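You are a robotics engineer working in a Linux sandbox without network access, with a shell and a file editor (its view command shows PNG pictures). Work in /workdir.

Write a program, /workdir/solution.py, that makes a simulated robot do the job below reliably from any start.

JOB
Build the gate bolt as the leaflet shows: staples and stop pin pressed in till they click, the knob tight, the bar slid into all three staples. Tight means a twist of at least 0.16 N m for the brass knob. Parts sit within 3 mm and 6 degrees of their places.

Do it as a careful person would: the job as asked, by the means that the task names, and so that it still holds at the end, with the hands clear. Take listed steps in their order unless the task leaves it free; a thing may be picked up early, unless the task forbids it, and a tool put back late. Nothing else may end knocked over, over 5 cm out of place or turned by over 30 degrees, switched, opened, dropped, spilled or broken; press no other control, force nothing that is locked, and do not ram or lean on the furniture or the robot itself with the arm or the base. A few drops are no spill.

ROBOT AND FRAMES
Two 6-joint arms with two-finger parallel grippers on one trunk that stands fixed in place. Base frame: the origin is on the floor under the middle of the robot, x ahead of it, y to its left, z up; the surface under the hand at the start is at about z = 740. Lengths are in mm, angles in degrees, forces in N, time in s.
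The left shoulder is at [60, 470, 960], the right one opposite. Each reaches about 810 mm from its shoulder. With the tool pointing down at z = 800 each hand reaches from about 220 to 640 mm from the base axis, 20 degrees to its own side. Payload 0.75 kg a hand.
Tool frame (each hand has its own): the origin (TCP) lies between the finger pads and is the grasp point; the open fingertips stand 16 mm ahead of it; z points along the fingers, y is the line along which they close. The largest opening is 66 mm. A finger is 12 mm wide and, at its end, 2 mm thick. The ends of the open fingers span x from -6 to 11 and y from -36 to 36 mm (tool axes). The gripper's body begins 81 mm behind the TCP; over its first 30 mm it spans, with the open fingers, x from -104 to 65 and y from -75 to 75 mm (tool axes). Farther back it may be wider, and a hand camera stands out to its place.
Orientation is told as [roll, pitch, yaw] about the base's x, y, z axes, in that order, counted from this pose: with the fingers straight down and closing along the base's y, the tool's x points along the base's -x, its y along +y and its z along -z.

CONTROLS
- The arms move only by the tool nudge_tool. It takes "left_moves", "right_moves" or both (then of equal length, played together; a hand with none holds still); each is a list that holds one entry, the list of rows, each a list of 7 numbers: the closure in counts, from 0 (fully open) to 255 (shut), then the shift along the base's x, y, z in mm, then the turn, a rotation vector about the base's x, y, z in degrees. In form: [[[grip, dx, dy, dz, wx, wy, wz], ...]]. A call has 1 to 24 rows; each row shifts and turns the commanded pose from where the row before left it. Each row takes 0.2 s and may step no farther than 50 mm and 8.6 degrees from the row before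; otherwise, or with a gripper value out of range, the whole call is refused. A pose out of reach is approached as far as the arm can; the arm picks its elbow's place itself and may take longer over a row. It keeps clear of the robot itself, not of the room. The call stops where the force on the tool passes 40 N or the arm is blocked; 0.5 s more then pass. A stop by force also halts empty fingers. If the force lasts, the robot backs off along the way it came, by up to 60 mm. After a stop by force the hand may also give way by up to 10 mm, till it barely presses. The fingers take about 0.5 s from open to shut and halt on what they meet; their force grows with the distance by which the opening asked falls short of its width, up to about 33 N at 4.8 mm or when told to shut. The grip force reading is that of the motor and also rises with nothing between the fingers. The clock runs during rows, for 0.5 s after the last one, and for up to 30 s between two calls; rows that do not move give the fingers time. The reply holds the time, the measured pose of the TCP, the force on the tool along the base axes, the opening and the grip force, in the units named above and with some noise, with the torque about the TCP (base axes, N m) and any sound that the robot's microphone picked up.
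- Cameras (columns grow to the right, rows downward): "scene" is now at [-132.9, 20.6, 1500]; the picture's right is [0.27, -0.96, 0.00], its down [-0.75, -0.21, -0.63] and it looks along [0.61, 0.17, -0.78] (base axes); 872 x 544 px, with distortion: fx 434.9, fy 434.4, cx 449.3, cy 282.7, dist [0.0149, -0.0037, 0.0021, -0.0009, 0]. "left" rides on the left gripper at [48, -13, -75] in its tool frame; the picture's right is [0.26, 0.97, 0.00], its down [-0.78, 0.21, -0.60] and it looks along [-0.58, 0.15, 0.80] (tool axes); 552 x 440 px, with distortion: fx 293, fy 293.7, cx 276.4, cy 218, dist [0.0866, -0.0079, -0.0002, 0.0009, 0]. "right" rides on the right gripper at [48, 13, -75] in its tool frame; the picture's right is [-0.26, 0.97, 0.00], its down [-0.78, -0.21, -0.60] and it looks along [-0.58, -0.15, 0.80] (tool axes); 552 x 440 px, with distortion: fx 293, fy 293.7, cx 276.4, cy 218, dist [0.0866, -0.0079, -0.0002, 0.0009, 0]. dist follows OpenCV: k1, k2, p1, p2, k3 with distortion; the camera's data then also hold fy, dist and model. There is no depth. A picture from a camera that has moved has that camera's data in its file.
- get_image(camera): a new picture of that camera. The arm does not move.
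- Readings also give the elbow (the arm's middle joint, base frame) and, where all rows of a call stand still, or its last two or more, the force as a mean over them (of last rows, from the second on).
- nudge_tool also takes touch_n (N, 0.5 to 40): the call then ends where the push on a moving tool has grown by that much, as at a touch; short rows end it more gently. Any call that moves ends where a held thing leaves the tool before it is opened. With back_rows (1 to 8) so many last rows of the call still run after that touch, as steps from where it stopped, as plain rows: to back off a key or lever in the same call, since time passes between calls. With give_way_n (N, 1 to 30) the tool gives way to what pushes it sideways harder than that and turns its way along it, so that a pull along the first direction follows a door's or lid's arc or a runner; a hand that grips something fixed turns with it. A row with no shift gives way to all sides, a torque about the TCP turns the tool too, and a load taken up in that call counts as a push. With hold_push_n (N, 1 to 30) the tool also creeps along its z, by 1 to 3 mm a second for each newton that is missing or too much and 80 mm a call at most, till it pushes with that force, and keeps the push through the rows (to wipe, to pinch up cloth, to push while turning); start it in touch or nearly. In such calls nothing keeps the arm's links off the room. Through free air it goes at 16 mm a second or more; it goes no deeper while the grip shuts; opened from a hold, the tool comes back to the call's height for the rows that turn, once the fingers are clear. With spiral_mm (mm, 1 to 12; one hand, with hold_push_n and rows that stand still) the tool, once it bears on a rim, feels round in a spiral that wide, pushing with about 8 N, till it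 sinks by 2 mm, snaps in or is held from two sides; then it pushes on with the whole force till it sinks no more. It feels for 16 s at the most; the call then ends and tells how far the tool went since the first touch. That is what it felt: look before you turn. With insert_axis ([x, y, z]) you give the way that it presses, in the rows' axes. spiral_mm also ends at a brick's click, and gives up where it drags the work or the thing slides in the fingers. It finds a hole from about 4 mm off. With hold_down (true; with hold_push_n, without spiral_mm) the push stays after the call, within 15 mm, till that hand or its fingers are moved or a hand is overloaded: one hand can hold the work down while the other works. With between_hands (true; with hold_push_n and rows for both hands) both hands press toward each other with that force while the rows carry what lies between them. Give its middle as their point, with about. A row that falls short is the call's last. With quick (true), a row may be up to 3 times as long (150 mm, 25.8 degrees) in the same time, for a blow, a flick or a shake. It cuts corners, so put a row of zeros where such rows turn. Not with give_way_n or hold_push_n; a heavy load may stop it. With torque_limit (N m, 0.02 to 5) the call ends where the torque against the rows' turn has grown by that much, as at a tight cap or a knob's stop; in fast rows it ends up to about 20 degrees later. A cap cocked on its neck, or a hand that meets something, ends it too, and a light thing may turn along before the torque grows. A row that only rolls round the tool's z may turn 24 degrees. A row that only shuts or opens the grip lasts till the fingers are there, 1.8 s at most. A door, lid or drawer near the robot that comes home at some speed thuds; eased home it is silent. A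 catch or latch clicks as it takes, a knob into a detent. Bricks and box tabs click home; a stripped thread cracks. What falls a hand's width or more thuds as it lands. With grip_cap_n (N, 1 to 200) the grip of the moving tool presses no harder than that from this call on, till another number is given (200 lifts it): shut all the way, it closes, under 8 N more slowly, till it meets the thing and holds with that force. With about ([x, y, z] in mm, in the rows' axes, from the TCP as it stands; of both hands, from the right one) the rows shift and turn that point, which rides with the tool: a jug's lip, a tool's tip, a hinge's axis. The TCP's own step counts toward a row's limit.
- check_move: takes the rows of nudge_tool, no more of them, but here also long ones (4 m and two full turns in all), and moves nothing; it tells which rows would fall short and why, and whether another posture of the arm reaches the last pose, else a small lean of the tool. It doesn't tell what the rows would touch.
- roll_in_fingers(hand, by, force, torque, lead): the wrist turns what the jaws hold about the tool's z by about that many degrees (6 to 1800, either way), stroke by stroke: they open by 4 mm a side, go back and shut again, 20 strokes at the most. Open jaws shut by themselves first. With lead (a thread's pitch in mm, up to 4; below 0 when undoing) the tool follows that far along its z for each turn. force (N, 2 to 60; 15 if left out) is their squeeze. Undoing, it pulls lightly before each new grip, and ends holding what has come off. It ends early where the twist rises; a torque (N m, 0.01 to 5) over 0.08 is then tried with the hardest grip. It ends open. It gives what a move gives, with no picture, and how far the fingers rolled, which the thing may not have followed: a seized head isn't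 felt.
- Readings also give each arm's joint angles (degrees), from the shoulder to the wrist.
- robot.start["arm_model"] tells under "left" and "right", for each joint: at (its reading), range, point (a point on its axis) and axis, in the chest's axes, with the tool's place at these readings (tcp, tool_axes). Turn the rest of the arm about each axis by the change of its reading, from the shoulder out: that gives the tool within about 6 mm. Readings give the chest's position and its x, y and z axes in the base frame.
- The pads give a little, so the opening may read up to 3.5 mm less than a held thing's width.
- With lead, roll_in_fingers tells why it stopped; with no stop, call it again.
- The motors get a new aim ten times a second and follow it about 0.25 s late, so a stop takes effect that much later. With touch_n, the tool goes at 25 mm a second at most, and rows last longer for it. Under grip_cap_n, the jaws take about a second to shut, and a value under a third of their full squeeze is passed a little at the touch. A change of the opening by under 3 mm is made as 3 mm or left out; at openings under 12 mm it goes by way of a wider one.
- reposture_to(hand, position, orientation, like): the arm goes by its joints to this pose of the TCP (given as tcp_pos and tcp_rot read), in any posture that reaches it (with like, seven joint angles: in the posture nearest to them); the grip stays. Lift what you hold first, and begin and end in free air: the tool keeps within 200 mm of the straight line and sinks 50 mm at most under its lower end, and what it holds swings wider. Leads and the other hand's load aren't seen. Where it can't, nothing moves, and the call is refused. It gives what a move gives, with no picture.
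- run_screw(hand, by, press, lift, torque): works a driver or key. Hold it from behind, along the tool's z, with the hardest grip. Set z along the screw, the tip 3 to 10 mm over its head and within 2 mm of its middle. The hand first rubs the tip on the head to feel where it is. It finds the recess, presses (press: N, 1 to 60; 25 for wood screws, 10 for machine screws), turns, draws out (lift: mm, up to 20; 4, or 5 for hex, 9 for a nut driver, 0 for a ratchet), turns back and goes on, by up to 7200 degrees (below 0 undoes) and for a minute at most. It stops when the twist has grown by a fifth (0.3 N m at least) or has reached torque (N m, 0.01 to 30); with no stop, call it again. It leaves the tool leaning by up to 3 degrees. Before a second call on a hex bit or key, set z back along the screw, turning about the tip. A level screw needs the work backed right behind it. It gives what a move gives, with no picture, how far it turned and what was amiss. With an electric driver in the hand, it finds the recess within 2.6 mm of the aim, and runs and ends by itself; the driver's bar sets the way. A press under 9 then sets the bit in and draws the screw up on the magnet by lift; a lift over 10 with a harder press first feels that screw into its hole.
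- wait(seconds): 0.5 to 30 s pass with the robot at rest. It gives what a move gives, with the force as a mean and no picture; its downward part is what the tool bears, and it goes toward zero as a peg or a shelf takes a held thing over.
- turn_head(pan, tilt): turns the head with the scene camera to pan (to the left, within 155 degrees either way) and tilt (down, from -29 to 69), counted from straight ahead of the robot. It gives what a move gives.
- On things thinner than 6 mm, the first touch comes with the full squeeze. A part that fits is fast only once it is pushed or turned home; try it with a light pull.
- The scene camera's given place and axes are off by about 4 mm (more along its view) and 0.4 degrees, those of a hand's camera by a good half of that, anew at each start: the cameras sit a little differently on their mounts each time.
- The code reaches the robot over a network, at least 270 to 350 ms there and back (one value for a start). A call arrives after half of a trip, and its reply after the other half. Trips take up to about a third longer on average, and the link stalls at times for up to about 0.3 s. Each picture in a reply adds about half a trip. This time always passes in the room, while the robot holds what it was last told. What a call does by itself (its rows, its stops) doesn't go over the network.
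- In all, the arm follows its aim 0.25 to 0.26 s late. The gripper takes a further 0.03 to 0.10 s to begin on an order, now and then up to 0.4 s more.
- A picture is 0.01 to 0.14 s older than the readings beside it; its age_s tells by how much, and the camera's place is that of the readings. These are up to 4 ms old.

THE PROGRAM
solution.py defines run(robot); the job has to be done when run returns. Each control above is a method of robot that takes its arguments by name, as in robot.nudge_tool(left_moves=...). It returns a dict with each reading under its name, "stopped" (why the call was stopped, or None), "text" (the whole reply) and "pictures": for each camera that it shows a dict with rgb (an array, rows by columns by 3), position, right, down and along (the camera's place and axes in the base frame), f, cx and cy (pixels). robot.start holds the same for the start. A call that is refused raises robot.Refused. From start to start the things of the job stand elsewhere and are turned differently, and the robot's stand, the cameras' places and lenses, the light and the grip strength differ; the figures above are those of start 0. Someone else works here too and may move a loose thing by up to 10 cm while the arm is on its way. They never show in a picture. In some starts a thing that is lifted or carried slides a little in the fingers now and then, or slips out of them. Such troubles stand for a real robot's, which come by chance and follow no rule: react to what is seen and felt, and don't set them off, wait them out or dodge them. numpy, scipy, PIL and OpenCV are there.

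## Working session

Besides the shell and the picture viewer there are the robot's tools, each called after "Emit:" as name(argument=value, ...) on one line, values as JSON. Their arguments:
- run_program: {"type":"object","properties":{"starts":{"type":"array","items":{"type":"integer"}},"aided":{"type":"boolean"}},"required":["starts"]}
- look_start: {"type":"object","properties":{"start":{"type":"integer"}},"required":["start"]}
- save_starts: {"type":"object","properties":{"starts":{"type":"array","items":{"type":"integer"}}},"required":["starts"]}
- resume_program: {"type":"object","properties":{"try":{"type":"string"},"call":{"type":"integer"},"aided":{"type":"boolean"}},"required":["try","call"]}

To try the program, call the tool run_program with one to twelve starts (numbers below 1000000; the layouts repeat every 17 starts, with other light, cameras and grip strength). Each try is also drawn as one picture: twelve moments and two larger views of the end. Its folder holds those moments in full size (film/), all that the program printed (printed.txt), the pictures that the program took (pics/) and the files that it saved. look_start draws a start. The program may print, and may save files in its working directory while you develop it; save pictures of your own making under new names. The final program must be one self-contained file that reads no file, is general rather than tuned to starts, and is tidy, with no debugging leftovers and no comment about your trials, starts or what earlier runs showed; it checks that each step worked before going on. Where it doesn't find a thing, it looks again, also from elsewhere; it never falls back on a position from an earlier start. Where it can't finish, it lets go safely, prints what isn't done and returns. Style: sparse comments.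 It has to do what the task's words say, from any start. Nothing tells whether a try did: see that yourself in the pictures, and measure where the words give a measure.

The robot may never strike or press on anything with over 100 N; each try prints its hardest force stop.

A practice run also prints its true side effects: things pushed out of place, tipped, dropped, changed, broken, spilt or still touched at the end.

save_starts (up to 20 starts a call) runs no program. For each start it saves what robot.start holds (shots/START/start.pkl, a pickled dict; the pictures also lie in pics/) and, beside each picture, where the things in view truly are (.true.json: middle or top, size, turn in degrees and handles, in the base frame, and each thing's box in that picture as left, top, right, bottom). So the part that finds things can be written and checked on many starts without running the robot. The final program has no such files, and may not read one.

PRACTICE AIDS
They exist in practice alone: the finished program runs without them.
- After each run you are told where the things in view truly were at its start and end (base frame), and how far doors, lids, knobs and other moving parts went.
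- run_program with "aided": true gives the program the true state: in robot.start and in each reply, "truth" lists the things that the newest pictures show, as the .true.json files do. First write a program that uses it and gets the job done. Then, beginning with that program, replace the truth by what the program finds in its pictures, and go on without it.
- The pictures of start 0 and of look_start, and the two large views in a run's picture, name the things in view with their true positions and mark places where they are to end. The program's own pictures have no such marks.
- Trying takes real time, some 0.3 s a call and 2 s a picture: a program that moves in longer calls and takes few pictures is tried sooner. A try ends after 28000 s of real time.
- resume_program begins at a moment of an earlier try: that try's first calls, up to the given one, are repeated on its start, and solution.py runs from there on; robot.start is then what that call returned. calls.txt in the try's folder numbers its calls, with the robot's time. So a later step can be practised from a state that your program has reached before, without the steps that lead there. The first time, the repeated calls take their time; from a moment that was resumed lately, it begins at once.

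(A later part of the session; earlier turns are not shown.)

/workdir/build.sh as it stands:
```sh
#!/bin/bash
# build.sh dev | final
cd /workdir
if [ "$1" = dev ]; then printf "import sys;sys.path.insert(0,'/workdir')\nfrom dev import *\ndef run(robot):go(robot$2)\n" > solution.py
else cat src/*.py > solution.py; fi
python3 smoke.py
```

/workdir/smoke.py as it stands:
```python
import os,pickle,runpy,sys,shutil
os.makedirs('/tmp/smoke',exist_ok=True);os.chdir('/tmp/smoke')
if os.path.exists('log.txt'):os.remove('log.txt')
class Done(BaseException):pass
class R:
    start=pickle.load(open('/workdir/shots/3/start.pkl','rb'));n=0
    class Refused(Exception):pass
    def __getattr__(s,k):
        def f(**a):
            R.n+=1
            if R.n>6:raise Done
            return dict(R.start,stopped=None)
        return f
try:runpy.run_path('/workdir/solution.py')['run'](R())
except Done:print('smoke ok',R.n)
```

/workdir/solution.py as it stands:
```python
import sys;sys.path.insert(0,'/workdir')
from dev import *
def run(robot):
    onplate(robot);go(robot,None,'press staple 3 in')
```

View /workdir/runs/059_start143/film.png

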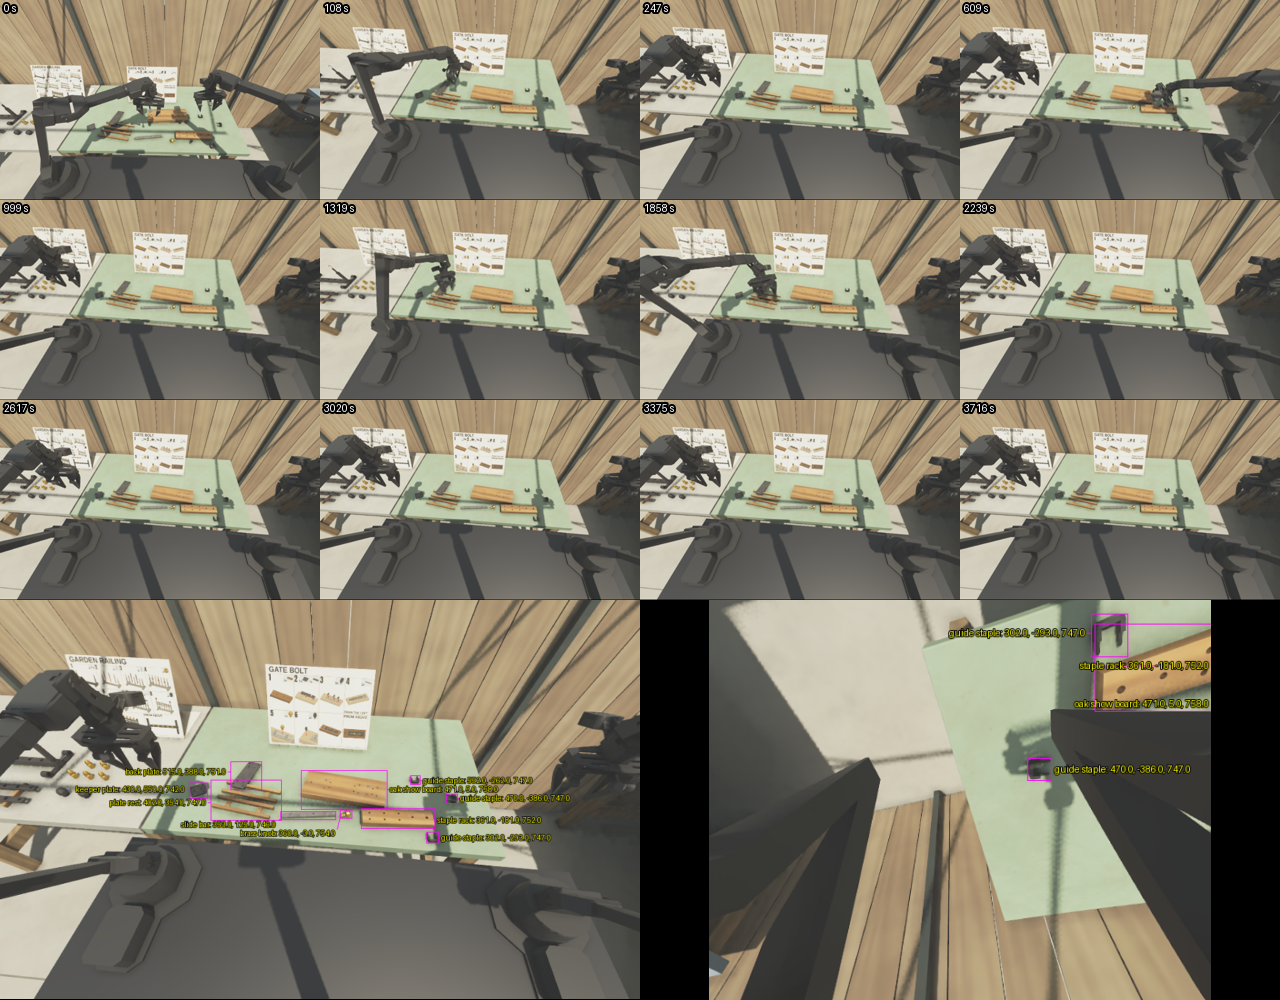

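```bash
cd /workdir && ./build.sh dev && cat solution.py
```

```text
smoke ok 7
import sys;sys.path.insert(0,'/workdir')
from dev import *
def run(robot):go(robot)
```

Emit:
run_program(starts=[155,156,157,158,159,160,161,162,163,164,165,166])

```text
start 155: the program ran to its end; ended at 2331 s after 969 calls; force stops 0; side effects: none; picture: runs/061_start155/film.png
truly, at the start (base frame, mm): oak show board middle [556.0, -42.0, 758.0], turned -104.0 degrees; back plate middle [608.0, 263.0, 742.0], turned -127.0 degrees; keeper plate middle [461.0, 340.0, 756.0], turned 52.0 degrees; slide bar middle [367.0, 10.0, 746.0], turned -49.0 degrees; guide staple middle [619.0, -274.0, 747.0], turned 34.0 degrees; guide staple middle [373.0, -108.0, 747.0], turned -127.0 degrees; guide staple middle [302.0, -325.0, 747.0], turned 12.0 degrees; brass knob middle [316.0, -144.0, 753.0], turned 93.0 degrees; stop pin middle [576.0, -272.0, 748.0], turned -49.0 degrees; plate rest middle [381.0, 268.0, 747.0], turned -105.0 degrees; staple rack middle [370.0, -280.0, 752.0], turned -90.0 degrees
truly, at the end (base frame, mm): oak show board middle [529.0, 254.0, 758.0], turned -99.0 degrees; back plate middle [531.0, 264.0, 770.0], turned -99.0 degrees; keeper plate middle [512.0, 153.0, 770.0], turned -99.0 degrees; slide bar middle [525.0, 235.0, 779.0], turned -99.0 degrees; guide staple middle [512.0, 153.0, 774.0], turned 80.0 degrees; guide staple middle [537.0, 308.0, 774.0], turned 81.0 degrees; guide staple middle [523.0, 219.0, 774.0], turned 80.0 degrees; brass knob middle [528.0, 252.0, 797.0], turned 71.0 degrees; stop pin middle [549.0, 377.0, 771.0], turned 44.0 degrees; staple rack middle [370.0, -280.0, 752.0], turned -90.0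 degrees; plate rest middle [381.0, 268.0, 747.0], turned -105.0 degrees
BUILT

start 156: the program ran to its end; ended at 2358 s after 1026 calls; force stops 0; side effects: none; picture: runs/061_start156/film.png
truly, at the start (base frame, mm): oak show board middle [587.0, 124.0, 758.0], turned -87.0 degrees; back plate middle [360.0, 586.0, 755.0], turned 135.0 degrees; keeper plate middle [626.0, 372.0, 742.0], turned -104.0 degrees; slide bar middle [358.0, 379.0, 760.0], turned -25.0 degrees; guide staple middle [445.0, 164.0, 747.0], turned -145.0 degrees; guide staple middle [305.0, -180.0, 747.0], turned -6.0 degrees; guide staple middle [409.0, 81.0, 747.0], turned -5.0 degrees; brass knob middle [304.0, 4.0, 753.0], turned -123.0 degrees; stop pin middle [403.0, -235.0, 748.0], turned -90.0 degrees; staple rack middle [370.0, -80.0, 752.0], turned -90.0 degrees; plate rest middle [373.0, 467.0, 747.0], turned -87.0 degrees
truly, at the end (base frame, mm): oak show board middle [532.0, 257.0, 758.0], turned -87.0 degrees; back plate middle [532.0, 267.0, 770.0], turned -87.0 degrees; keeper plate middle [538.0, 155.0, 770.0], turned 93.0 degrees; slide bar middle [533.0, 237.0, 779.0], turned -87.0 degrees; guide staple middle [529.0, 312.0, 774.0], turned 93.0 degrees; guide staple middle [538.0, 155.0, 774.0], turned 94.0 degrees; guide staple middle [534.0, 222.0, 774.0], turned 93.0 degrees; brass knob middle [533.0, 255.0, 797.0], turned 63.0 degrees; stop pin middle [525.0, 382.0, 771.0], turned 83.0 degrees; plate rest middle [371.0, 467.0, 747.0], turned -86.0 degrees
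BUILT

start 157: the program ran to its end; ended at 2101 s after 894 calls; force stops 0; side effects: none; picture: runs/061_start157/film.png
truly, at the start (base frame, mm): oak show board middle [515.0, 62.0, 758.0], turned -95.0 degrees; back plate middle [339.0, 459.0, 756.0], turned -156.0 degrees; keeper plate middle [289.0, 118.0, 742.0], turned 73.0 degrees; slide bar middle [501.0, 345.0, 746.0], turned -80.0 degrees; guide staple middle [536.0, -141.0, 747.0], turned 136.0 degrees; guide staple middle [362.0, 112.0, 747.0], turned -90.0 degrees; guide staple middle [447.0, -230.0, 747.0], turned 41.0 degrees; brass knob middle [269.0, -255.0, 753.0], turned -89.0 degrees; stop pin middle [271.0, 17.0, 748.0], turned 2.0 degrees; staple rack middle [320.0, -180.0, 752.0], turned -90.0 degrees; plate rest middle [345.0, 370.0, 747.0], turned -90.0 degrees; leaflet middle [724.0, 25.0, 873.0], turned -89.0 degrees
truly, at the end (base frame, mm): oak show board middle [480.0, 155.0, 758.0], turned -94.0 degrees; back plate middle [481.0, 165.0, 770.0], turned 86.0 degrees; keeper plate middle [474.0, 53.0, 770.0], turned 86.0 degrees; slide bar middle [479.0, 135.0, 779.0], turned -94.0 degrees; guide staple middle [478.0, 120.0, 774.0], turned 86.0 degrees; guide staple middle [484.0, 210.0, 774.0], turned 85.0 degrees; guide staple middle [474.0, 53.0, 774.0], turned 86.0 degrees; brass knob middle [480.0, 153.0, 797.0], turned -78.0 degrees; stop pin middle [489.0, 280.0, 771.0], turned 118.0 degrees; plate rest middle [345.0, 370.0, 747.0], turned -90.0 degrees; staple rack middle [320.0, -180.0, 752.0], turned -90.0 degrees
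BUILT

start 158: the program ran to its end; ended at 3435 s after 1454 calls; force stops 0; side effects: none; picture: runs/061_start158/film.png
truly, at the start (base frame, mm): oak show board middle [561.0, 76.0, 758.0], turned -93.0 degrees; back plate middle [429.0, 516.0, 756.0], turned -12.0 degrees; keeper plate middle [331.0, 182.0, 742.0], turned -77.0 degrees; slide bar middle [439.0, 348.0, 756.0], turned 97.0 degrees; guide staple middle [328.0, 82.0, 747.0], turned 113.0 degrees; guide staple middle [445.0, 92.0, 747.0], turned 44.0 degrees; guide staple middle [552.0, -176.0, 747.0], turned -156.0 degrees; brass knob middle [304.0, -191.0, 753.0], turned -82.0 degrees; stop pin middle [435.0, -180.0, 748.0], turned 162.0 degrees; staple rack middle [370.0, -180.0, 752.0], turned -90.0 degrees; plate rest middle [432.0, 418.0, 747.0], turned -83.0 degrees
truly, at the end (base frame, mm): oak show board middle [500.0, 162.0, 758.0], turned -128.0 degrees; back plate middle [505.0, 170.0, 770.0], turned 52.0 degrees; keeper plate middle [437.0, 82.0, 770.0], turned 52.0 degrees; slide bar middle [487.0, 146.0, 779.0], turned -128.0 degrees; guide staple middle [534.0, 206.0, 774.0], turned -128.0 degrees; guide staple middle [478.0, 135.0, 774.0], turned -128.0 degrees; guide staple middle [437.0, 82.0, 774.0], turned 52.0 degrees; brass knob middle [263.0, 130.0, 753.0], turned -78.0 degrees; stop pin middle [435.0, -180.0, 748.0], turned 162.0 degrees; plate rest middle [432.0, 418.0, 747.0], turned -83.0 degrees; staple rack middle [371.0, -180.0, 752.0], turned -90.0 degrees
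GAVE UP screw the knob in it went wrong too often

start 159: the program ran to its end; ended at 2110 s after 908 calls; force stops 0; side effects: none; picture: runs/061_start159/film.png
truly, at the start (base frame, mm): oak show board middle [547.0, -26.0, 758.0], turned 81.0 degrees; back plate middle [443.0, 372.0, 756.0], turned -45.0 degrees; keeper plate middle [417.0, 17.0, 742.0], turned 99.0 degrees; slide bar middle [365.0, 220.0, 746.0], turned 155.0 degrees; guide staple middle [312.0, 82.0, 747.0], turned -98.0 degrees; guide staple middle [386.0, 115.0, 747.0], turned -127.0 degrees; guide staple middle [414.0, -51.0, 747.0], turned -103.0 degrees; brass knob middle [305.0, 46.0, 753.0], turned -88.0 degrees; stop pin middle [353.0, -128.0, 748.0], turned 142.0 degrees; staple rack middle [307.0, -128.0, 752.0], turned -90.0 degrees; plate rest middle [478.0, 377.0, 747.0], turned -65.0 degrees
truly, at the end (base frame, mm): oak show board middle [463.0, 151.0, 758.0], turned 18.0 degrees; back plate middle [454.0, 148.0, 770.0], turned -162.0 degrees; keeper plate middle [560.0, 183.0, 770.0], turned -162.0 degrees; slide bar middle [482.0, 158.0, 779.0], turned 18.0 degrees; guide staple middle [560.0, 183.0, 774.0], turned -162.0 degrees; guide staple middle [496.0, 162.0, 774.0], turned -162.0 degrees; guide staple middle [411.0, 135.0, 774.0], turned -162.0 degrees; brass knob middle [465.0, 152.0, 797.0], turned 9.0 degrees; stop pin middle [344.0, 113.0, 771.0], turned -158.0 degrees; plate rest middle [478.0, 377.0, 747.0], turned -65.0 degrees
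BUILT

start 160: the program ran to its end; ended at 2126 s after 891 calls; force stops 0; side effects: none; picture: runs/061_start160/film.png
truly, at the start (base frame, mm): oak show board middle [542.0, -3.0, 758.0], turned -87.0 degrees; back plate middle [515.0, 388.0, 751.0], turned 169.0 degrees; keeper plate middle [430.0, 550.0, 742.0], turned 31.0 degrees; slide bar middle [353.0, 125.0, 746.0], turned 97.0 degrees; guide staple middle [470.0, -386.0, 747.0], turned 83.0 degrees; guide staple middle [302.0, -293.0, 747.0], turned 7.0 degrees; guide staple middle [552.0, -262.0, 747.0], turned 4.0 degrees; brass knob middle [330.0, -43.0, 753.0], turned -73.0 degrees; stop pin middle [325.0, -161.0, 748.0], turned -38.0 degrees; staple rack middle [370.0, -180.0, 752.0], turned -90.0 degrees; plate rest middle [402.0, 354.0, 747.0], turned -99.0 degrees; leaflet middle [801.0, 131.0, 873.0], turned -91.0 degrees
truly, at the end (base frame, mm): oak show board middle [500.0, 175.0, 758.0], turned -109.0 degrees; back plate middle [503.0, 185.0, 770.0], turned -108.0 degrees; keeper plate middle [468.0, 78.0, 770.0], turned 71.0 degrees; slide bar middle [494.0, 157.0, 779.0], turned -109.0 degrees; guide staple middle [467.0, 79.0, 774.0], turned 72.0 degrees; guide staple middle [517.0, 227.0, 774.0], turned 72.0 degrees; guide staple middle [489.0, 142.0, 774.0], turned 71.0 degrees; brass knob middle [500.0, 174.0, 797.0], turned 56.0 degrees; stop pin middle [539.0, 294.0, 771.0], turned 80.0 degrees; plate rest middle [402.0, 354.0, 747.0], turned -99.0 degrees; staple rack middle [370.0, -180.0, 752.0], turned -90.0 degrees
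BUILT

start 161: the program ran to its end; ended at 2091 s after 863 calls; force stops 0; side effects: none; picture: runs/061_start161/film.png
truly, at the start (base frame, mm): oak show board middle [529.0, 125.0, 758.0], turned 155.0 degrees; back plate middle [476.0, 468.0, 751.0], turned -167.0 degrees; keeper plate middle [467.0, 346.0, 752.0], turned 116.0 degrees; slide bar middle [299.0, 296.0, 746.0], turned -82.0 degrees; guide staple middle [310.0, 105.0, 747.0], turned -126.0 degrees; guide staple middle [533.0, -219.0, 747.0], turned 143.0 degrees; guide staple middle [523.0, -126.0, 747.0], turned 77.0 degrees; brass knob middle [321.0, -362.0, 753.0], turned -5.0 degrees; stop pin middle [504.0, -25.0, 748.0], turned 86.0 degrees; staple rack middle [370.0, -180.0, 752.0], turned -90.0 degrees; plate rest middle [380.0, 389.0, 747.0], turned -81.0 degrees
truly, at the end (base frame, mm): oak show board middle [447.0, 181.0, 758.0], turned -139.0 degrees; back plate middle [455.0, 187.0, 770.0], turned 41.0 degrees; keeper plate middle [370.0, 114.0, 770.0], turned 41.0 degrees; slide bar middle [432.0, 169.0, 779.0], turned -139.0 degrees; guide staple middle [488.0, 217.0, 774.0], turned -139.0 degrees; guide staple middle [370.0, 114.0, 774.0], turned 41.0 degrees; guide staple middle [420.0, 158.0, 774.0], turned -140.0 degrees; brass knob middle [446.0, 180.0, 797.0], turned 56.0 degrees; stop pin middle [541.0, 263.0, 771.0], turned 103.0 degrees; plate rest middle [381.0, 389.0, 747.0], turned -81.0 degrees; staple rack middle [370.0, -180.0, 752.0], turned -90.0 degrees
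BUILT

start 162: the program ran to its end; ended at 2184 s after 934 calls; force stops 0; side effects: none; picture: runs/061_start162/film.png
truly, at the start (base frame, mm): oak show board middle [546.0, 180.0, 758.0], turned -101.0 degrees; back plate middle [515.0, 557.0, 756.0], turned 31.0 degrees; keeper plate middle [403.0, 259.0, 742.0], turned 103.0 degrees; slide bar middle [467.0, 371.0, 749.0], turned -4.0 degrees; guide staple middle [317.0, -200.0, 747.0], turned 2.0 degrees; guide staple middle [315.0, 146.0, 747.0], turned 152.0 degrees; guide staple middle [410.0, 146.0, 747.0], turned -149.0 degrees; brass knob middle [384.0, -266.0, 753.0], turned 119.0 degrees; stop pin middle [462.0, -213.0, 748.0], turned -77.0 degrees; staple rack middle [370.0, -80.0, 752.0], turned -90.0 degrees; plate rest middle [460.0, 500.0, 747.0], turned -93.0 degrees
truly, at the end (base frame, mm): oak show board middle [509.0, 219.0, 758.0], turned -85.0 degrees; back plate middle [509.0, 229.0, 770.0], turned -85.0 degrees; keeper plate middle [518.0, 117.0, 770.0], turned -85.0 degrees; slide bar middle [511.0, 199.0, 779.0], turned -86.0 degrees; guide staple middle [517.0, 117.0, 774.0], turned 95.0 degrees; guide staple middle [505.0, 274.0, 774.0], turned 95.0 degrees; guide staple middle [512.0, 184.0, 774.0], turned 95.0 degrees; brass knob middle [509.0, 217.0, 797.0], turned 81.0 degrees; stop pin middle [499.0, 344.0, 771.0], turned 82.0 degrees; plate rest middle [460.0, 500.0, 747.0], turned -93.0 degrees
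BUILT

start 163: the program ran to its end; ended at 1931 s after 853 calls; force stops 0; side effects: none; picture: runs/061_start163/film.png
truly, at the start (base frame, mm): oak show board middle [525.0, 160.0, 758.0], turned -90.0 degrees; back plate middle [539.0, 494.0, 742.0], turned -62.0 degrees; keeper plate middle [308.0, 307.0, 742.0], turned -174.0 degrees; slide bar middle [330.0, 166.0, 746.0], turned -105.0 degrees; guide staple middle [643.0, 91.0, 747.0], turned 64.0 degrees; guide staple middle [496.0, -123.0, 747.0], turned 115.0 degrees; guide staple middle [412.0, 101.0, 747.0], turned 104.0 degrees; brass knob middle [526.0, -29.0, 753.0], turned -118.0 degrees; stop pin middle [347.0, -261.0, 748.0], turned -58.0 degrees; staple rack middle [370.0, -80.0, 752.0], turned -90.0 degrees; plate rest middle [395.0, 470.0, 747.0], turned -90.0 degrees
truly, at the end (base frame, mm): oak show board middle [495.0, 196.0, 758.0], turned -86.0 degrees; back plate middle [494.0, 206.0, 770.0], turned -86.0 degrees; keeper plate middle [503.0, 94.0, 770.0], turned -86.0 degrees; slide bar middle [497.0, 177.0, 779.0], turned -86.0 degrees; guide staple middle [498.0, 161.0, 774.0], turned 94.0 degrees; guide staple middle [503.0, 95.0, 774.0], turned 94.0 degrees; guide staple middle [491.0, 251.0, 774.0], turned 94.0 degrees; brass knob middle [495.0, 195.0, 797.0], turned 79.0 degrees; stop pin middle [485.0, 321.0, 771.0], turned 131.0 degrees; plate rest middle [395.0, 470.0, 747.0], turned -90.0 degrees
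BUILT

start 164: the program ran to its end; ended at 2082 s after 893 calls; force stops 0; side effects: none; picture: runs/061_start164/film.png
truly, at the start (base frame, mm): oak show board middle [499.0, 173.0, 758.0], turned -175.0 degrees; back plate middle [313.0, 386.0, 756.0], turned 90.0 degrees; keeper plate middle [575.0, 420.0, 742.0], turned 122.0 degrees; slide bar middle [544.0, 294.0, 746.0], turned -12.0 degrees; guide staple middle [296.0, -182.0, 747.0], turned -157.0 degrees; guide staple middle [316.0, 46.0, 747.0], turned 113.0 degrees; guide staple middle [551.0, 35.0, 747.0], turned 47.0 degrees; brass knob middle [428.0, -216.0, 753.0], turned -139.0 degrees; stop pin middle [302.0, -93.0, 748.0], turned -118.0 degrees; staple rack middle [370.0, -180.0, 752.0], turned -90.0 degrees; plate rest middle [370.0, 390.0, 747.0], turned -92.0 degrees; leaflet middle [794.0, 157.0, 873.0], turned -83.0 degrees
truly, at the end (base frame, mm): oak show board middle [419.0, 128.0, 758.0], turned -158.0 degrees; back plate middle [428.0, 131.0, 770.0], turned -158.0 degrees; keeper plate middle [325.0, 90.0, 770.0], turned -158.0 degrees; slide bar middle [400.0, 120.0, 779.0], turned -158.0 degrees; guide staple middle [325.0, 90.0, 774.0], turned 22.0 degrees; guide staple middle [470.0, 148.0, 774.0], turned -158.0 degrees; guide staple middle [387.0, 115.0, 774.0], turned -158.0 degrees; brass knob middle [417.0, 127.0, 797.0], turned 58.0 degrees; stop pin middle [535.0, 174.0, 771.0], turned 136.0 degrees; plate rest middle [370.0, 390.0, 747.0], turned -92.0 degrees; staple rack middle [370.0, -180.0, 752.0], turned -90.0 degrees
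BUILT

start 165: the program ran to its end; ended at 2398 s after 1071 calls; force stops 0; side effects: none; picture: runs/061_start165/film.png
truly, at the start (base frame, mm): oak show board middle [559.0, 133.0, 758.0], turned 79.0 degrees; back plate middle [410.0, 582.0, 756.0], turned -171.0 degrees; keeper plate middle [356.0, 268.0, 742.0], turned -4.0 degrees; slide bar middle [530.0, 403.0, 746.0], turned -101.0 degrees; guide staple middle [347.0, 109.0, 747.0], turned -176.0 degrees; guide staple middle [386.0, -276.0, 747.0], turned -37.0 degrees; guide staple middle [325.0, -108.0, 747.0], turned -84.0 degrees; brass knob middle [302.0, -51.0, 753.0], turned 60.0 degrees; stop pin middle [450.0, -75.0, 748.0], turned 16.0 degrees; staple rack middle [370.0, -80.0, 752.0], turned -90.0 degrees; plate rest middle [358.0, 495.0, 747.0], turned -91.0 degrees
truly, at the end (base frame, mm): oak show board middle [521.0, 265.0, 758.0], turned 65.0 degrees; back plate middle [517.0, 257.0, 770.0], turned -115.0 degrees; keeper plate middle [564.0, 358.0, 770.0], turned 65.0 degrees; slide bar middle [530.0, 284.0, 779.0], turned 65.0 degrees; guide staple middle [499.0, 215.0, 774.0], turned 66.0 degrees; guide staple middle [564.0, 358.0, 774.0], turned -114.0 degrees; guide staple middle [536.0, 297.0, 774.0], turned 66.0 degrees; brass knob middle [522.0, 268.0, 797.0], turned -106.0 degrees; stop pin middle [469.0, 152.0, 771.0], turned 140.0 degrees; plate rest middle [329.0, 501.0, 747.0], turned -101.0 degrees
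BUILT

start 166: the program ran to its end; ended at 2006 s after 861 calls; force stops 0; side effects: none; picture: runs/061_start166/film.png
truly, at the start (base frame, mm): oak show board middle [617.0, 202.0, 758.0], turned -89.0 degrees; back plate middle [420.0, 537.0, 756.0], turned -147.0 degrees; keeper plate middle [336.0, 312.0, 742.0], turned -140.0 degrees; slide bar middle [445.0, 275.0, 746.0], turned 62.0 degrees; guide staple middle [374.0, -242.0, 747.0], turned 94.0 degrees; guide staple middle [298.0, 204.0, 747.0], turned 110.0 degrees; guide staple middle [345.0, 131.0, 747.0], turned 34.0 degrees; brass knob middle [434.0, -168.0, 753.0], turned -138.0 degrees; stop pin middle [535.0, -27.0, 748.0], turned 93.0 degrees; staple rack middle [399.0, -62.0, 752.0], turned -96.0 degrees; plate rest middle [431.0, 539.0, 747.0], turned -71.0 degrees; leaflet middle [809.0, 180.0, 873.0], turned -87.0 degrees
truly, at the end (base frame, mm): oak show board middle [521.0, 265.0, 758.0], turned -68.0 degrees; back plate middle [518.0, 274.0, 770.0], turned 112.0 degrees; keeper plate middle [560.0, 170.0, 770.0], turned -68.0 degrees; slide bar middle [529.0, 246.0, 779.0], turned -68.0 degrees; guide staple middle [560.0, 170.0, 774.0], turned 112.0 degrees; guide staple middle [501.0, 316.0, 774.0], turned 112.0 degrees; guide staple middle [535.0, 232.0, 774.0], turned 112.0 degrees; brass knob middle [522.0, 263.0, 797.0], turned 126.0 degrees; stop pin middle [474.0, 381.0, 771.0], turned 145.0 degrees; plate rest middle [431.0, 539.0, 747.0], turned -71.0 degrees
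BUILT
```

```bash
cd /workdir; ./S 061 | cut -c1-200
```

```text
== 061_start155 BUILT 869 t 2110.2 real 1143 cpu 132
== 061_start156 BUILT 863 t 2001.1 real 1142 cpu 138
TROUBLE 464 start_the_bar the held thing left the tool
479 > drag bar[404 390 750]
TROUBLE 927 press_the_stop_pin_in the held thing left the tool
== 061_start157 BUILT 801 t 1901.1 real 1075 cpu 111
== 061_start158 GAVE UP it went wrong too often 661 t 1505.4 real 902 cpu 140
TROUBLE 685 screw_the_knob_in the held thing left the tool
== 061_start159 BUILT 811 t 1900.7 real 1170 cpu 156
== 061_start160 BUILT 795 t 1910.4 real 1076 cpu 124
TROUBLE 296 press_staple_2_in the staple has moved
== 061_start161 BUILT 761 t 1875.5 real 1056 cpu 112
== 061_start162 BUILT 845 t 1993.0 real 1136 cpu 129
TROUBLE 110 bring_the_board_within_reach the board has moved
*** 557 ['heard: pop'] None
== 061_start163 BUILT 759 t 1736.8 real 1000 cpu 104
== 061_start164 BUILT 811 t 1902.6 real 1131 cpu 123
== 061_start165 BUILT 970 t 2191.2 real 1203 cpu 151
472 > turn_over bar[527 462 745]
503 > drag bar[464 283 749]
521 > turn_over bar[456 285 746]
521 > drag bar[456 285 746]
543 > turn_over bar[443 300 745]
570 > turn_over bar[465 290 747]
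570 > drag bar[465 290 747]
588 > drag bar[460 293 746]
TROUBLE 721 screw_the_knob_in the held thing left the tool
== 061_start166 BUILT 771 t 1814.6 real 1065 cpu 117
```

```bash
cd /workdir && cat src/j_job.py
```

```text
def plain_grips(part):
    """Grips from above on a part as it happens to lie, and how to set it down so that it falls onto its usual side."""
    X, found = apply(part.pose, part.corners), []
    for axis, askew, aside in itertools.product(part.pose[:3, :3].T, (0, 20, -20), (0, 12, -12)):
        across = rot(askew * EZ) @ np.r_[axis[:2], 0] / (norm(axis[:2]) + 1e-9)
        width = np.ptp(X @ across)
        point = np.r_[part.centre[:2], max(part.centre[2] - 2, X[:, 2].max() - 11)] + aside * np.cross(EZ, across)
        if norm(axis[:2]) > 0.6 and width < 50 and part.gaps(point + 2 * EZ + np.outer(range(-25, 26), across)).min() < 0:
            weight = (0.4 - width / 250 - abs(askew) / 200) * (0.5 if aside else 1)
            found += [grip._replace(pose=inv(part.pose) @ grip.pose)
                      for grip in grips(point, -EZ, across, width, LEANS, (6, 3.5), weight, 3)]
    up = part.lying[:3, :3] @ part.pose[2, :3]
    tilt, axis = angle(up, EZ), np.cross(up, EZ)
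    landing = pose(r=axis / (norm(axis) + 1e-9) * min(tilt, max(tilt - 42, 15))) @ part.lying if tilt < 120 else turn(x=180)
    return found, shift(z=1 - apply(landing, part.corners)[:, 2].min()) @ landing


class Handling(Survey):
    """One arm builds. The other only brings things within its reach."""

    def __init__(self, robot):
        super().__init__(robot)
        self.shunned = collections.deque(maxlen=4)

    @contextlib.contextmanager
    def trying(self, M):
        """A pose at which something goes wrong is shunned for a while."""
        self.shunned.append(M)
        yield
        self.shunned.pop()

    def leeway(self, M, opening, part=None):
        """How much room the hand has at a pose and on its way down to it. Zero is the least that will do."""
        if any(max(gap(M, other)) < 6 for other in self.shunned):
            return -10
        things = self.besides(part)
        tips = clearance(spread([above(M, z) for z in (2, 12)], finger_points(opening)), things, table=False)
        return min(3 * (tips - 1.5), clearance(spread([M, above(M, 30)], BODY), things) - 7)

    def see_hold(self, arm, view):
        """Measures how the part sits in the fingers. They keep it centred, but it can slide and swing between them."""
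        M, tips = view.tool @ arm.hold, view.tool @ pose(TIP)
        A = adjoint(pose(tips[:3, 3] - M[:3, 3], tips[:3, :3]))
        if arm.part.name in LEANING:
            rounds, doubt, enough = [[(0, 0, 0)]], [1.5, 0.4, 1.5, 1, 3, 1], 0.35
        else:
            rounds, doubt, enough = [[(0, 0, swing) for swing in (0, 8, -8, 16, -16)]], [2.5, 0.4, 2.5, 1, 8, 1], 0.58
        for slips in rounds + [itertools.product((0, 4, -4), (0, 4, -4), (0, 12, -12, 24, -24))]:
            starts = [tips @ shift(x, 0, z) @ turn(y=swing) @ inv(tips) @ M for x, z, swing in slips]
            found = max((fit([view], arm.part.shape, start, A @ np.diag(doubt) ** 2 @ A.T) for start in starts),
                        key=lambda found: found.score - 0.005 * gap(found.pose, M)[1])
            if found.score > enough:
                arm.hold = inv(view.tool) @ found.pose
                return
            enough = max(enough, 0.6)
        raise Trouble(f'the {arm.part.name} has slid in the fingers')

    def reach_down(self, arm, G):
        arm.settle(above(G, 14), 1.5, 3)
        if arm.creep(above(G, 1), TIP, 4.5, (G - above(G, 1))[:3, 3]) > 1.5:
            raise Trouble('something is in the way of the fingers')
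        arm.settle(G, 1.0, 0.8)

    def pick(self, arm, part, grip, landing):
        self.use(arm).open_to(grip.opening)
        arm.travel(above(part.pose @ grip.pose, 38), self.things)
        with self.trying(part.pose @ grip.pose):
            self.confirm(arm.look(), part)
            G = part.pose @ grip.pose
            self.reach_down(arm, G)
            off = untwist(pose(-TIP) @ inv(arm.tool) @ G @ pose(TIP)) * [1, 0, 1, 0, 1, 0]
            arm.open_to(0)
            if not max(grip.width - 4.5 if landing is part.lying else 0, EMPTY) < arm.opening < grip.width + 2:
                raise Trouble(f'the grip on the {part.name} failed')
        arm.part, arm.hold = part, pose(TIP) @ twist(off) @ pose(-TIP) @ inv(grip.pose)
        arm.taken = grip, landing
        self.things.remove(part)
        if part.name == 'bar':
            self.unthread(arm)
        arm.rise(35)

    def unthread(self, arm):
        """Draws the held bar back until no staple is over it."""
        X = apply(inv(self.board.pose) @ arm.tool @ arm.hold, arm.part.skin)
        if (abs(X - (STAPLE_X[0], 0, 11)) < (14, 10, 10)).all(1).any():
            way = -self.board.pose[:3, 0]
            level = shift(z=self.board.pose[2, 3] + 13 - apply(arm.tool, arm.hold[:3, 3])[2]) @ arm.tool
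            arm.creep(pose(way * (X[:, 0].max() - STAPLE_X[0] + 13)) @ level, TIP, 5, way)

    def release(self, arm, by=9):
        part, arm.part = arm.part, None
        part.pose = arm.tool @ arm.hold
        self.things.append(part)
        arm.open_to(arm.opening + by)

    def put_down(self, arm, place, by=9):
        part, G = arm.part, place @ arm.taken[1] @ inv(arm.hold)
        arm.travel(shift(z=25) @ G, self.things)
        arm.settle(shift(z=5) @ G, 2, 2)
        arm.creep(G)
        self.release(arm, by)
        part.pose = place @ part.lying
        if arm.taken[1] is not part.lying:
            arm.rise(0, 22)
        arm.rise(35)

    def seatings(self, part, seats):
        """The pairs of grip and seat with which the builder can put a part in, each with its merit."""
        arm, found = self.builder, []
        for grip, seat in itertools.product(part.mount, seats):
            G = shift(z=4) @ self.board.pose @ seat @ grip.pose
            ease = min(arm.ease(G, shift(z=30) @ G), 18)
            if ease > 0:
                found.append((min(ease, self.leeway(G, grip.width + 8, part)), grip, seat))
        return [option for option in found if option[0] > 0]

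    def plan_mount(self, part, seatings):
        """The seating whose grip also takes the part from where it lies."""
        return best_of(seatings, lambda o: o[1].weight * min(o[0], self.builder.ease(part.pose @ o[1].pose) - 2),
                       lambda o: o[1].weight * self.leeway(part.pose @ o[1].pose, o[1].opening, part))

    def takes(self, part):
        """The ways to take a part with either arm: their merit, the arm, the grip and the pose in which to set it down."""
        plain, landing = plain_grips(part)
        options = [(grip, part.lying) for grip in part.carry]
        options += [(grip, landing) for grip in plain if angle((landing @ grip.pose)[:3, 2], -EZ) < 55]
        found = []
        for arm, (grip, landing) in itertools.product(self.arms, options):
            ease = min(arm.ease(part.pose @ grip.pose), 16)
            if ease > 0:
                found.append((min(ease, self.leeway(part.pose @ grip.pose, grip.opening, part)), arm, grip, landing))
        return sorted((take for take in found if take[0] > 0), key=lambda take: -take[0] * take[2].weight)[:16]

    def plan_move(self, part, takes, ready=(), keep_free=()):
        """One of the takes and a free place on the table, if `ready` grips are given a place where the builder can use one."""
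        others = self.besides(part)
        near = lambda arm, x, y: abs(x + 1j * y - flat(shoulder(arm.hand))) < 720
        places = [pose((x, y, TABLE), (0, 0, yaw)) for x in range(295, 600, 22) for y in range(-660, 661, 22)
                  if any(near(take[1], x, y) for take in takes) and (near(self.builder, x, y) or not ready)
                  for yaw in range(0, 360, 30)]
        usable = lambda M: [(self.builder.ease(M @ grip.pose) - 4, grip) for grip in ready]
        places = [(M, max([min(ease, 16) for ease, _ in usable(M @ part.lying)], default=16)) for M in places]
        places = [place for place in places if place[1] > 0]

        @functools.cache
        def room(k):
            M = places[k][0] @ part.lying
            free = self.free_space(apply(M, part.skin), [*others, *keep_free]) - 12
            if free <= 0 or not ready:
                return free
            return min(free, max(self.leeway(M @ grip.pose, grip.opening, part) for ease, grip in usable(M) if ease > 0))

        def weight(grip, k):
            return grip.weight / (1 + gap(places[k][0], part.pose)[0] / 2000)

        def bound(option):
            (merit, arm, grip, landing), k = option
            return weight(grip, k) * min(merit, places[k][1], arm.ease(places[k][0] @ landing @ grip.pose))

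        def exact(option):
            (_, _, grip, landing), k = option
            if room(k) <= 0:
                return 0
            return weight(grip, k) * min(room(k), self.leeway(places[k][0] @ landing @ grip.pose, grip.width + 9, part))

        choice = best_of(itertools.product(takes, range(len(places))), bound, exact)
        return choice and (*choice[0][1:], places[choice[1]][0])

    def move(self, part, ready, keep_free=()):
        """Lays a part where it suits the `ready` grips, else nearer to the builder, else just out of the way."""
        takes = self.takes(part)
        if not takes:
            self.drag(part)
            return True
        plan = self.plan_move(part, takes, ready, keep_free)
        if not plan and all(take[1] is not self.builder for take in takes):
            plan = self.plan_move(part, takes, part.carry[:20:2], keep_free)
        if not plan and keep_free:
            plan = self.plan_move(part, takes, (), keep_free)
        if plan:
            arm, grip, landing, place = plan
            self.pick(arm, part, grip, landing)
            self.put_down(arm, place)
        return bool(plan)

    def plan_touch(self, arm, top, part=None, way=(0, 0, 0)):
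        """A pose with the shut fingers on a point, from which they can go a way, as upright as the arm and the room allow."""
        options = []
        for yaw, tilt in itertools.product(range(0, 360, 30), (0, 8, -8, 16, -16, 24, -24, 32, -32)):
            x, y, z = (rot(yaw * EZ) @ rot(tilt * EX)).T
            G = grasp(top - 4 * np.sign(tilt) * y, -z, x)
            if arm.ease(G, pose(way) @ G) > 0:
                options.append((G, 1 - abs(tilt) / 50))
        choice = best_of(options, lambda o: o[1] * min(arm.ease(o[0]), 18) / (1 + norm(arm.solve(o[0]) - arm.q) / 2000),
                         lambda o: o[1] * self.leeway(shift(z=5) @ o[0], 0, part))
        return choice and choice[0]

    def drag(self, part):
        """Draws a part that no grip can take into the open, under the shut fingers."""
        arm, X = self.nearer_arm(part.centre), apply(part.pose, part.skin)
        near = X[norm((X - part.centre)[:, :2], axis=1) < 25]
        top = np.r_[part.centre[:2], near[:, 2].max()]
        room = lambda X: min(self.free_space(X, self.besides(part)), 30)
        way = max((rot(a * EZ) @ EX * 40 for a in range(0, 360, 20)),
                  key=lambda way: 2 * room(X + way / 4) + room(near + way) + room(X + way))
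        G = self.plan_touch(arm, top, part, way)
        if G is None:
            raise Trouble(f'the fingers find no hold on the {part.name}')
        point = apply(inv(G), top)
        self.use(arm).open_to(0)
        arm.travel(shift(z=30) @ G, self.things)
        arm.settle(shift(z=8) @ G, 1, 2, point)
        arm.creep(shift(z=-3) @ G, point)
        arm.send([arm.aim + q - arm.q + arm.lean(-9 * EZ, point) for q in [arm.q] + arm.line(pose(way) @ arm.tool, 3)], still=2)
        part.pose = pose(0.45 * way) @ part.pose
        arm.rise(35)

    def turn_over(self, bar):
        """No grip can turn a bar that lies on its bore far enough, so it is tipped off the side of the board or the rack."""
        def bound(option):
            (merit, arm, grip, landing), place, below = option
            G = place @ landing @ grip.pose
            return grip.weight * min(merit, arm.ease(G, pose(below.mean(0) - place[:3, 3]) @ G))

        def exact(option):
            (_, _, grip, landing), place, below = option
            return grip.weight * min(self.free_space(below, self.besides(bar)), self.leeway(place @ landing @ grip.pose, 50, bar))

        edges = [support.pose @ turn(z=side) @ shift(x, *support.hi[0, 1:]) for support in self.blocks()
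                 for side in (0, 180) for x in (0, 25, -25)]
        choice = best_of([(take, edge @ shift(y=5) @ turn(z=yaw), apply(edge, lattice(-100, 100, 15, 55, -15, -14)))
                          for take in self.takes(bar) for edge in edges for yaw in (0, 180)], bound, exact)
        if choice:
            (_, arm, grip, landing), place, below = choice
            self.pick(arm, bar, grip, landing)
            self.put_down(arm, place, 32)
            bar.pose = pose(((below.mean(0) + place[:3, 3]) / 2 * [1, 1, 0] + TABLE * EZ), place[:3, :3]) @ bar.lying
        return bool(choice)

    def make_room(self, part):
        """Takes another part away from where both arms reach. If there is none, the part itself is shifted."""
        inside = [other for other in self.besides(part) if other.carry and MIDWAY.distance(apply(other.pose, other.skin)) < 10]
        for other in sorted(inside, key=lambda other: norm(other.centre - MIDWAY.centre)):
            self.locate(other)
            if self.takes(other) and self.move(other, other.mount[:2], [MIDWAY]):
                return
        self.drag(part)

    def seat_of(self, part, seats):
        """The seat in which a part stands, perhaps not yet all the way down."""
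        for seat in seats:
            off = untwist(inv(self.board.pose @ seat) @ part.pose)
            upright = norm(off[3:]) < (4 if part.name in LEANING else 14)
            if upright and norm(off[:2]) < 3 and off[2] < (2.5 if part.name in LEANING else 9):
                return seat

    def fetch(self, part, seats, done):
        """Takes a part in the builder's hand, if need be after laying it elsewhere. Returns the seat that suits the grip,
        or nothing if the part turns out to be in one of the places in `done`."""
        seatings = sorted(self.seatings(part, seats), key=lambda option: -option[0] * option[1].weight)
        if not seatings:
            raise Trouble(f'the place of the {part.name} is out of reach')
        for _ in range(8):
            self.locate(part)
            if self.seat_of(part, done) is not None:
                return None
            plan = self.plan_mount(part, seatings)
            if plan:
                self.pick(self.builder, part, plan[1], part.lying)
                return plan[2]
            if part.name == 'bar' and part.pose[2, 2] < -0.9 and self.turn_over(part):
                continue
            if not self.move(part, list({id(grip): grip for _, grip, _ in seatings}.values())[:3]):
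                self.make_room(part)
        raise Trouble(f'there is no good grip on the {part.name}')

    def let_go(self, arm):
        """Leaves a hand empty and clear of the things: what it still holds is laid on the table."""
        arm.send([], still=3)
        part = arm.part
        if part and arm.opening > EMPTY:
            arm.rise(30)
            part.pose = arm.tool @ arm.hold
            plan = self.plan_move(part, [(16, arm, *arm.taken)])
            if not plan:
                raise Trouble(f'there is no room to lay the {part.name} down')
            self.put_down(arm, plan[3])
        elif part:
            part.pose, arm.part = part.laid_at((arm.tool @ arm.hold)[:, 3]).pose, None
            self.lost.append(part)
        if arm.tip[2] < TABLE + 85:
            if arm.opening > EMPTY:
                arm.open_to(arm.opening + 9)
            arm.rise(45)
```

```bash
cd /workdir && W=170 ./L 061_start158 'open_to|travel|send|settle|fit\[|see_board' | sed -n '/screw_the_knob_in/,$p' | head -70
```

```text
##### screw_the_knob_in 661 t 1505.4 real 902 cpu 140
=== ck screw_the_knob_in 661
661-661 knob_height knob[ 304 -187 753] => inf 
661 > fetch knob[ 304 -187 753] 
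  661-667 examine knob[ 304 -187 753] => knob[ 305 -188 753] 
  667 > pick left knob[ 305 -188 753] grip(z[ 0.77 0. -0.64],o42,w1.00) @[-12.8 0. 13. ]
    672-672 confirm View knob[ 305 -189 753] 
    674-679 creep @[ 302.8 -170.2 761.6] [ 3.5 0. 16.2] 4.50 [ 0. 0. -1.] => -3.86 miss [-1.6 -1.1 3.7 0. -0.1 -0.4] F[-0.1, -2.3, -2.2] 
         tw 683 q6 143.9 aim 139.8 [-0.03, 0.04, -0.02] [1.7, 0.0, 0.2] 25.8
  667-684 pick 
661-684 fetch => @[ 2.4 0.3 17. ] cpu1.8
684 > insert @[ 2.4 0.3 17. ] 7 6.85 3 4
      *** 685 [] stopped in row 5 (left hand): the held thing left the tool; the commanded pose is now the measured one
684-685 insert => !! the left arm was stopped: stopped in row 5 (left hand): the held thing left the tool; the commanded pose is now the measured one 
TROUBLE 685 screw_the_knob_in the left arm was stopped: stopped in row 5 (left hand): the held thing left the tool; the commanded pose is now the measured one
685 > recover
  685 > let_go left
  685-687 let_go 
  687 > let_go right
  687-688 let_go 
  688-691 review 
  691 > seek knob[ 336 -173 753]
    693-697 examine knob[ 336 -173 753] cpu2.3
  691-772 seek => !! the knob is nowhere to be seen cpu12.4
685-772 recover => !! the knob is nowhere to be seen cpu13.2
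772 > recover
  772 > let_go left
  772-773 let_go 
  773 > let_go right
  773-774 let_go 
  774-776 review 
  776 > seek knob[ 336 -173 753]
    779-783 examine knob[ 336 -173 753] cpu2.1
  776-857 seek => !! the knob is nowhere to be seen cpu12.9
772-857 recover => !! the knob is nowhere to be seen cpu13.6
857 > recover
  857 > let_go left
  857-858 let_go 
  858 > let_go right
  858-859 let_go 
  859-861 review 
  861 > seek knob[ 336 -173 753]
    864-868 examine knob[ 336 -173 753] cpu2.5
  861-942 seek => !! the knob is nowhere to be seen cpu13.0
857-942 recover => !! the knob is nowhere to be seen cpu13.9
942 > recover
  942 > let_go left
  942-943 let_go 
  943 > let_go right
  943-944 let_go 
  944-946 review 
  946 > seek knob[ 336 -173 753]
    949-954 examine knob[ 336 -173 753] cpu2.7
  946-1028 seek => !! the knob is nowhere to be seen cpu12.8
942-1028 recover => !! the knob is nowhere to be seen cpu13.6
1028 > recover
  1028 > let_go left
  1028-1029 let_go 
  1029 > let_go right
  1029-1030 let_go 
  1030-1032 review 
  1032 > seek knob[ 336 -173 753]
    1034-1038 examine knob[ 336 -173 753] cpu2.1
  1032-1112 seek => !! the knob is nowhere to be seen cpu12.5
1028-1112 recover => !! the knob is nowhere to be seen cpu13.3
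1112 > recover
  1112 > let_go left
  1112-1113 let_go 
  1113 > let_go right
  1113-1114 let_go 
```

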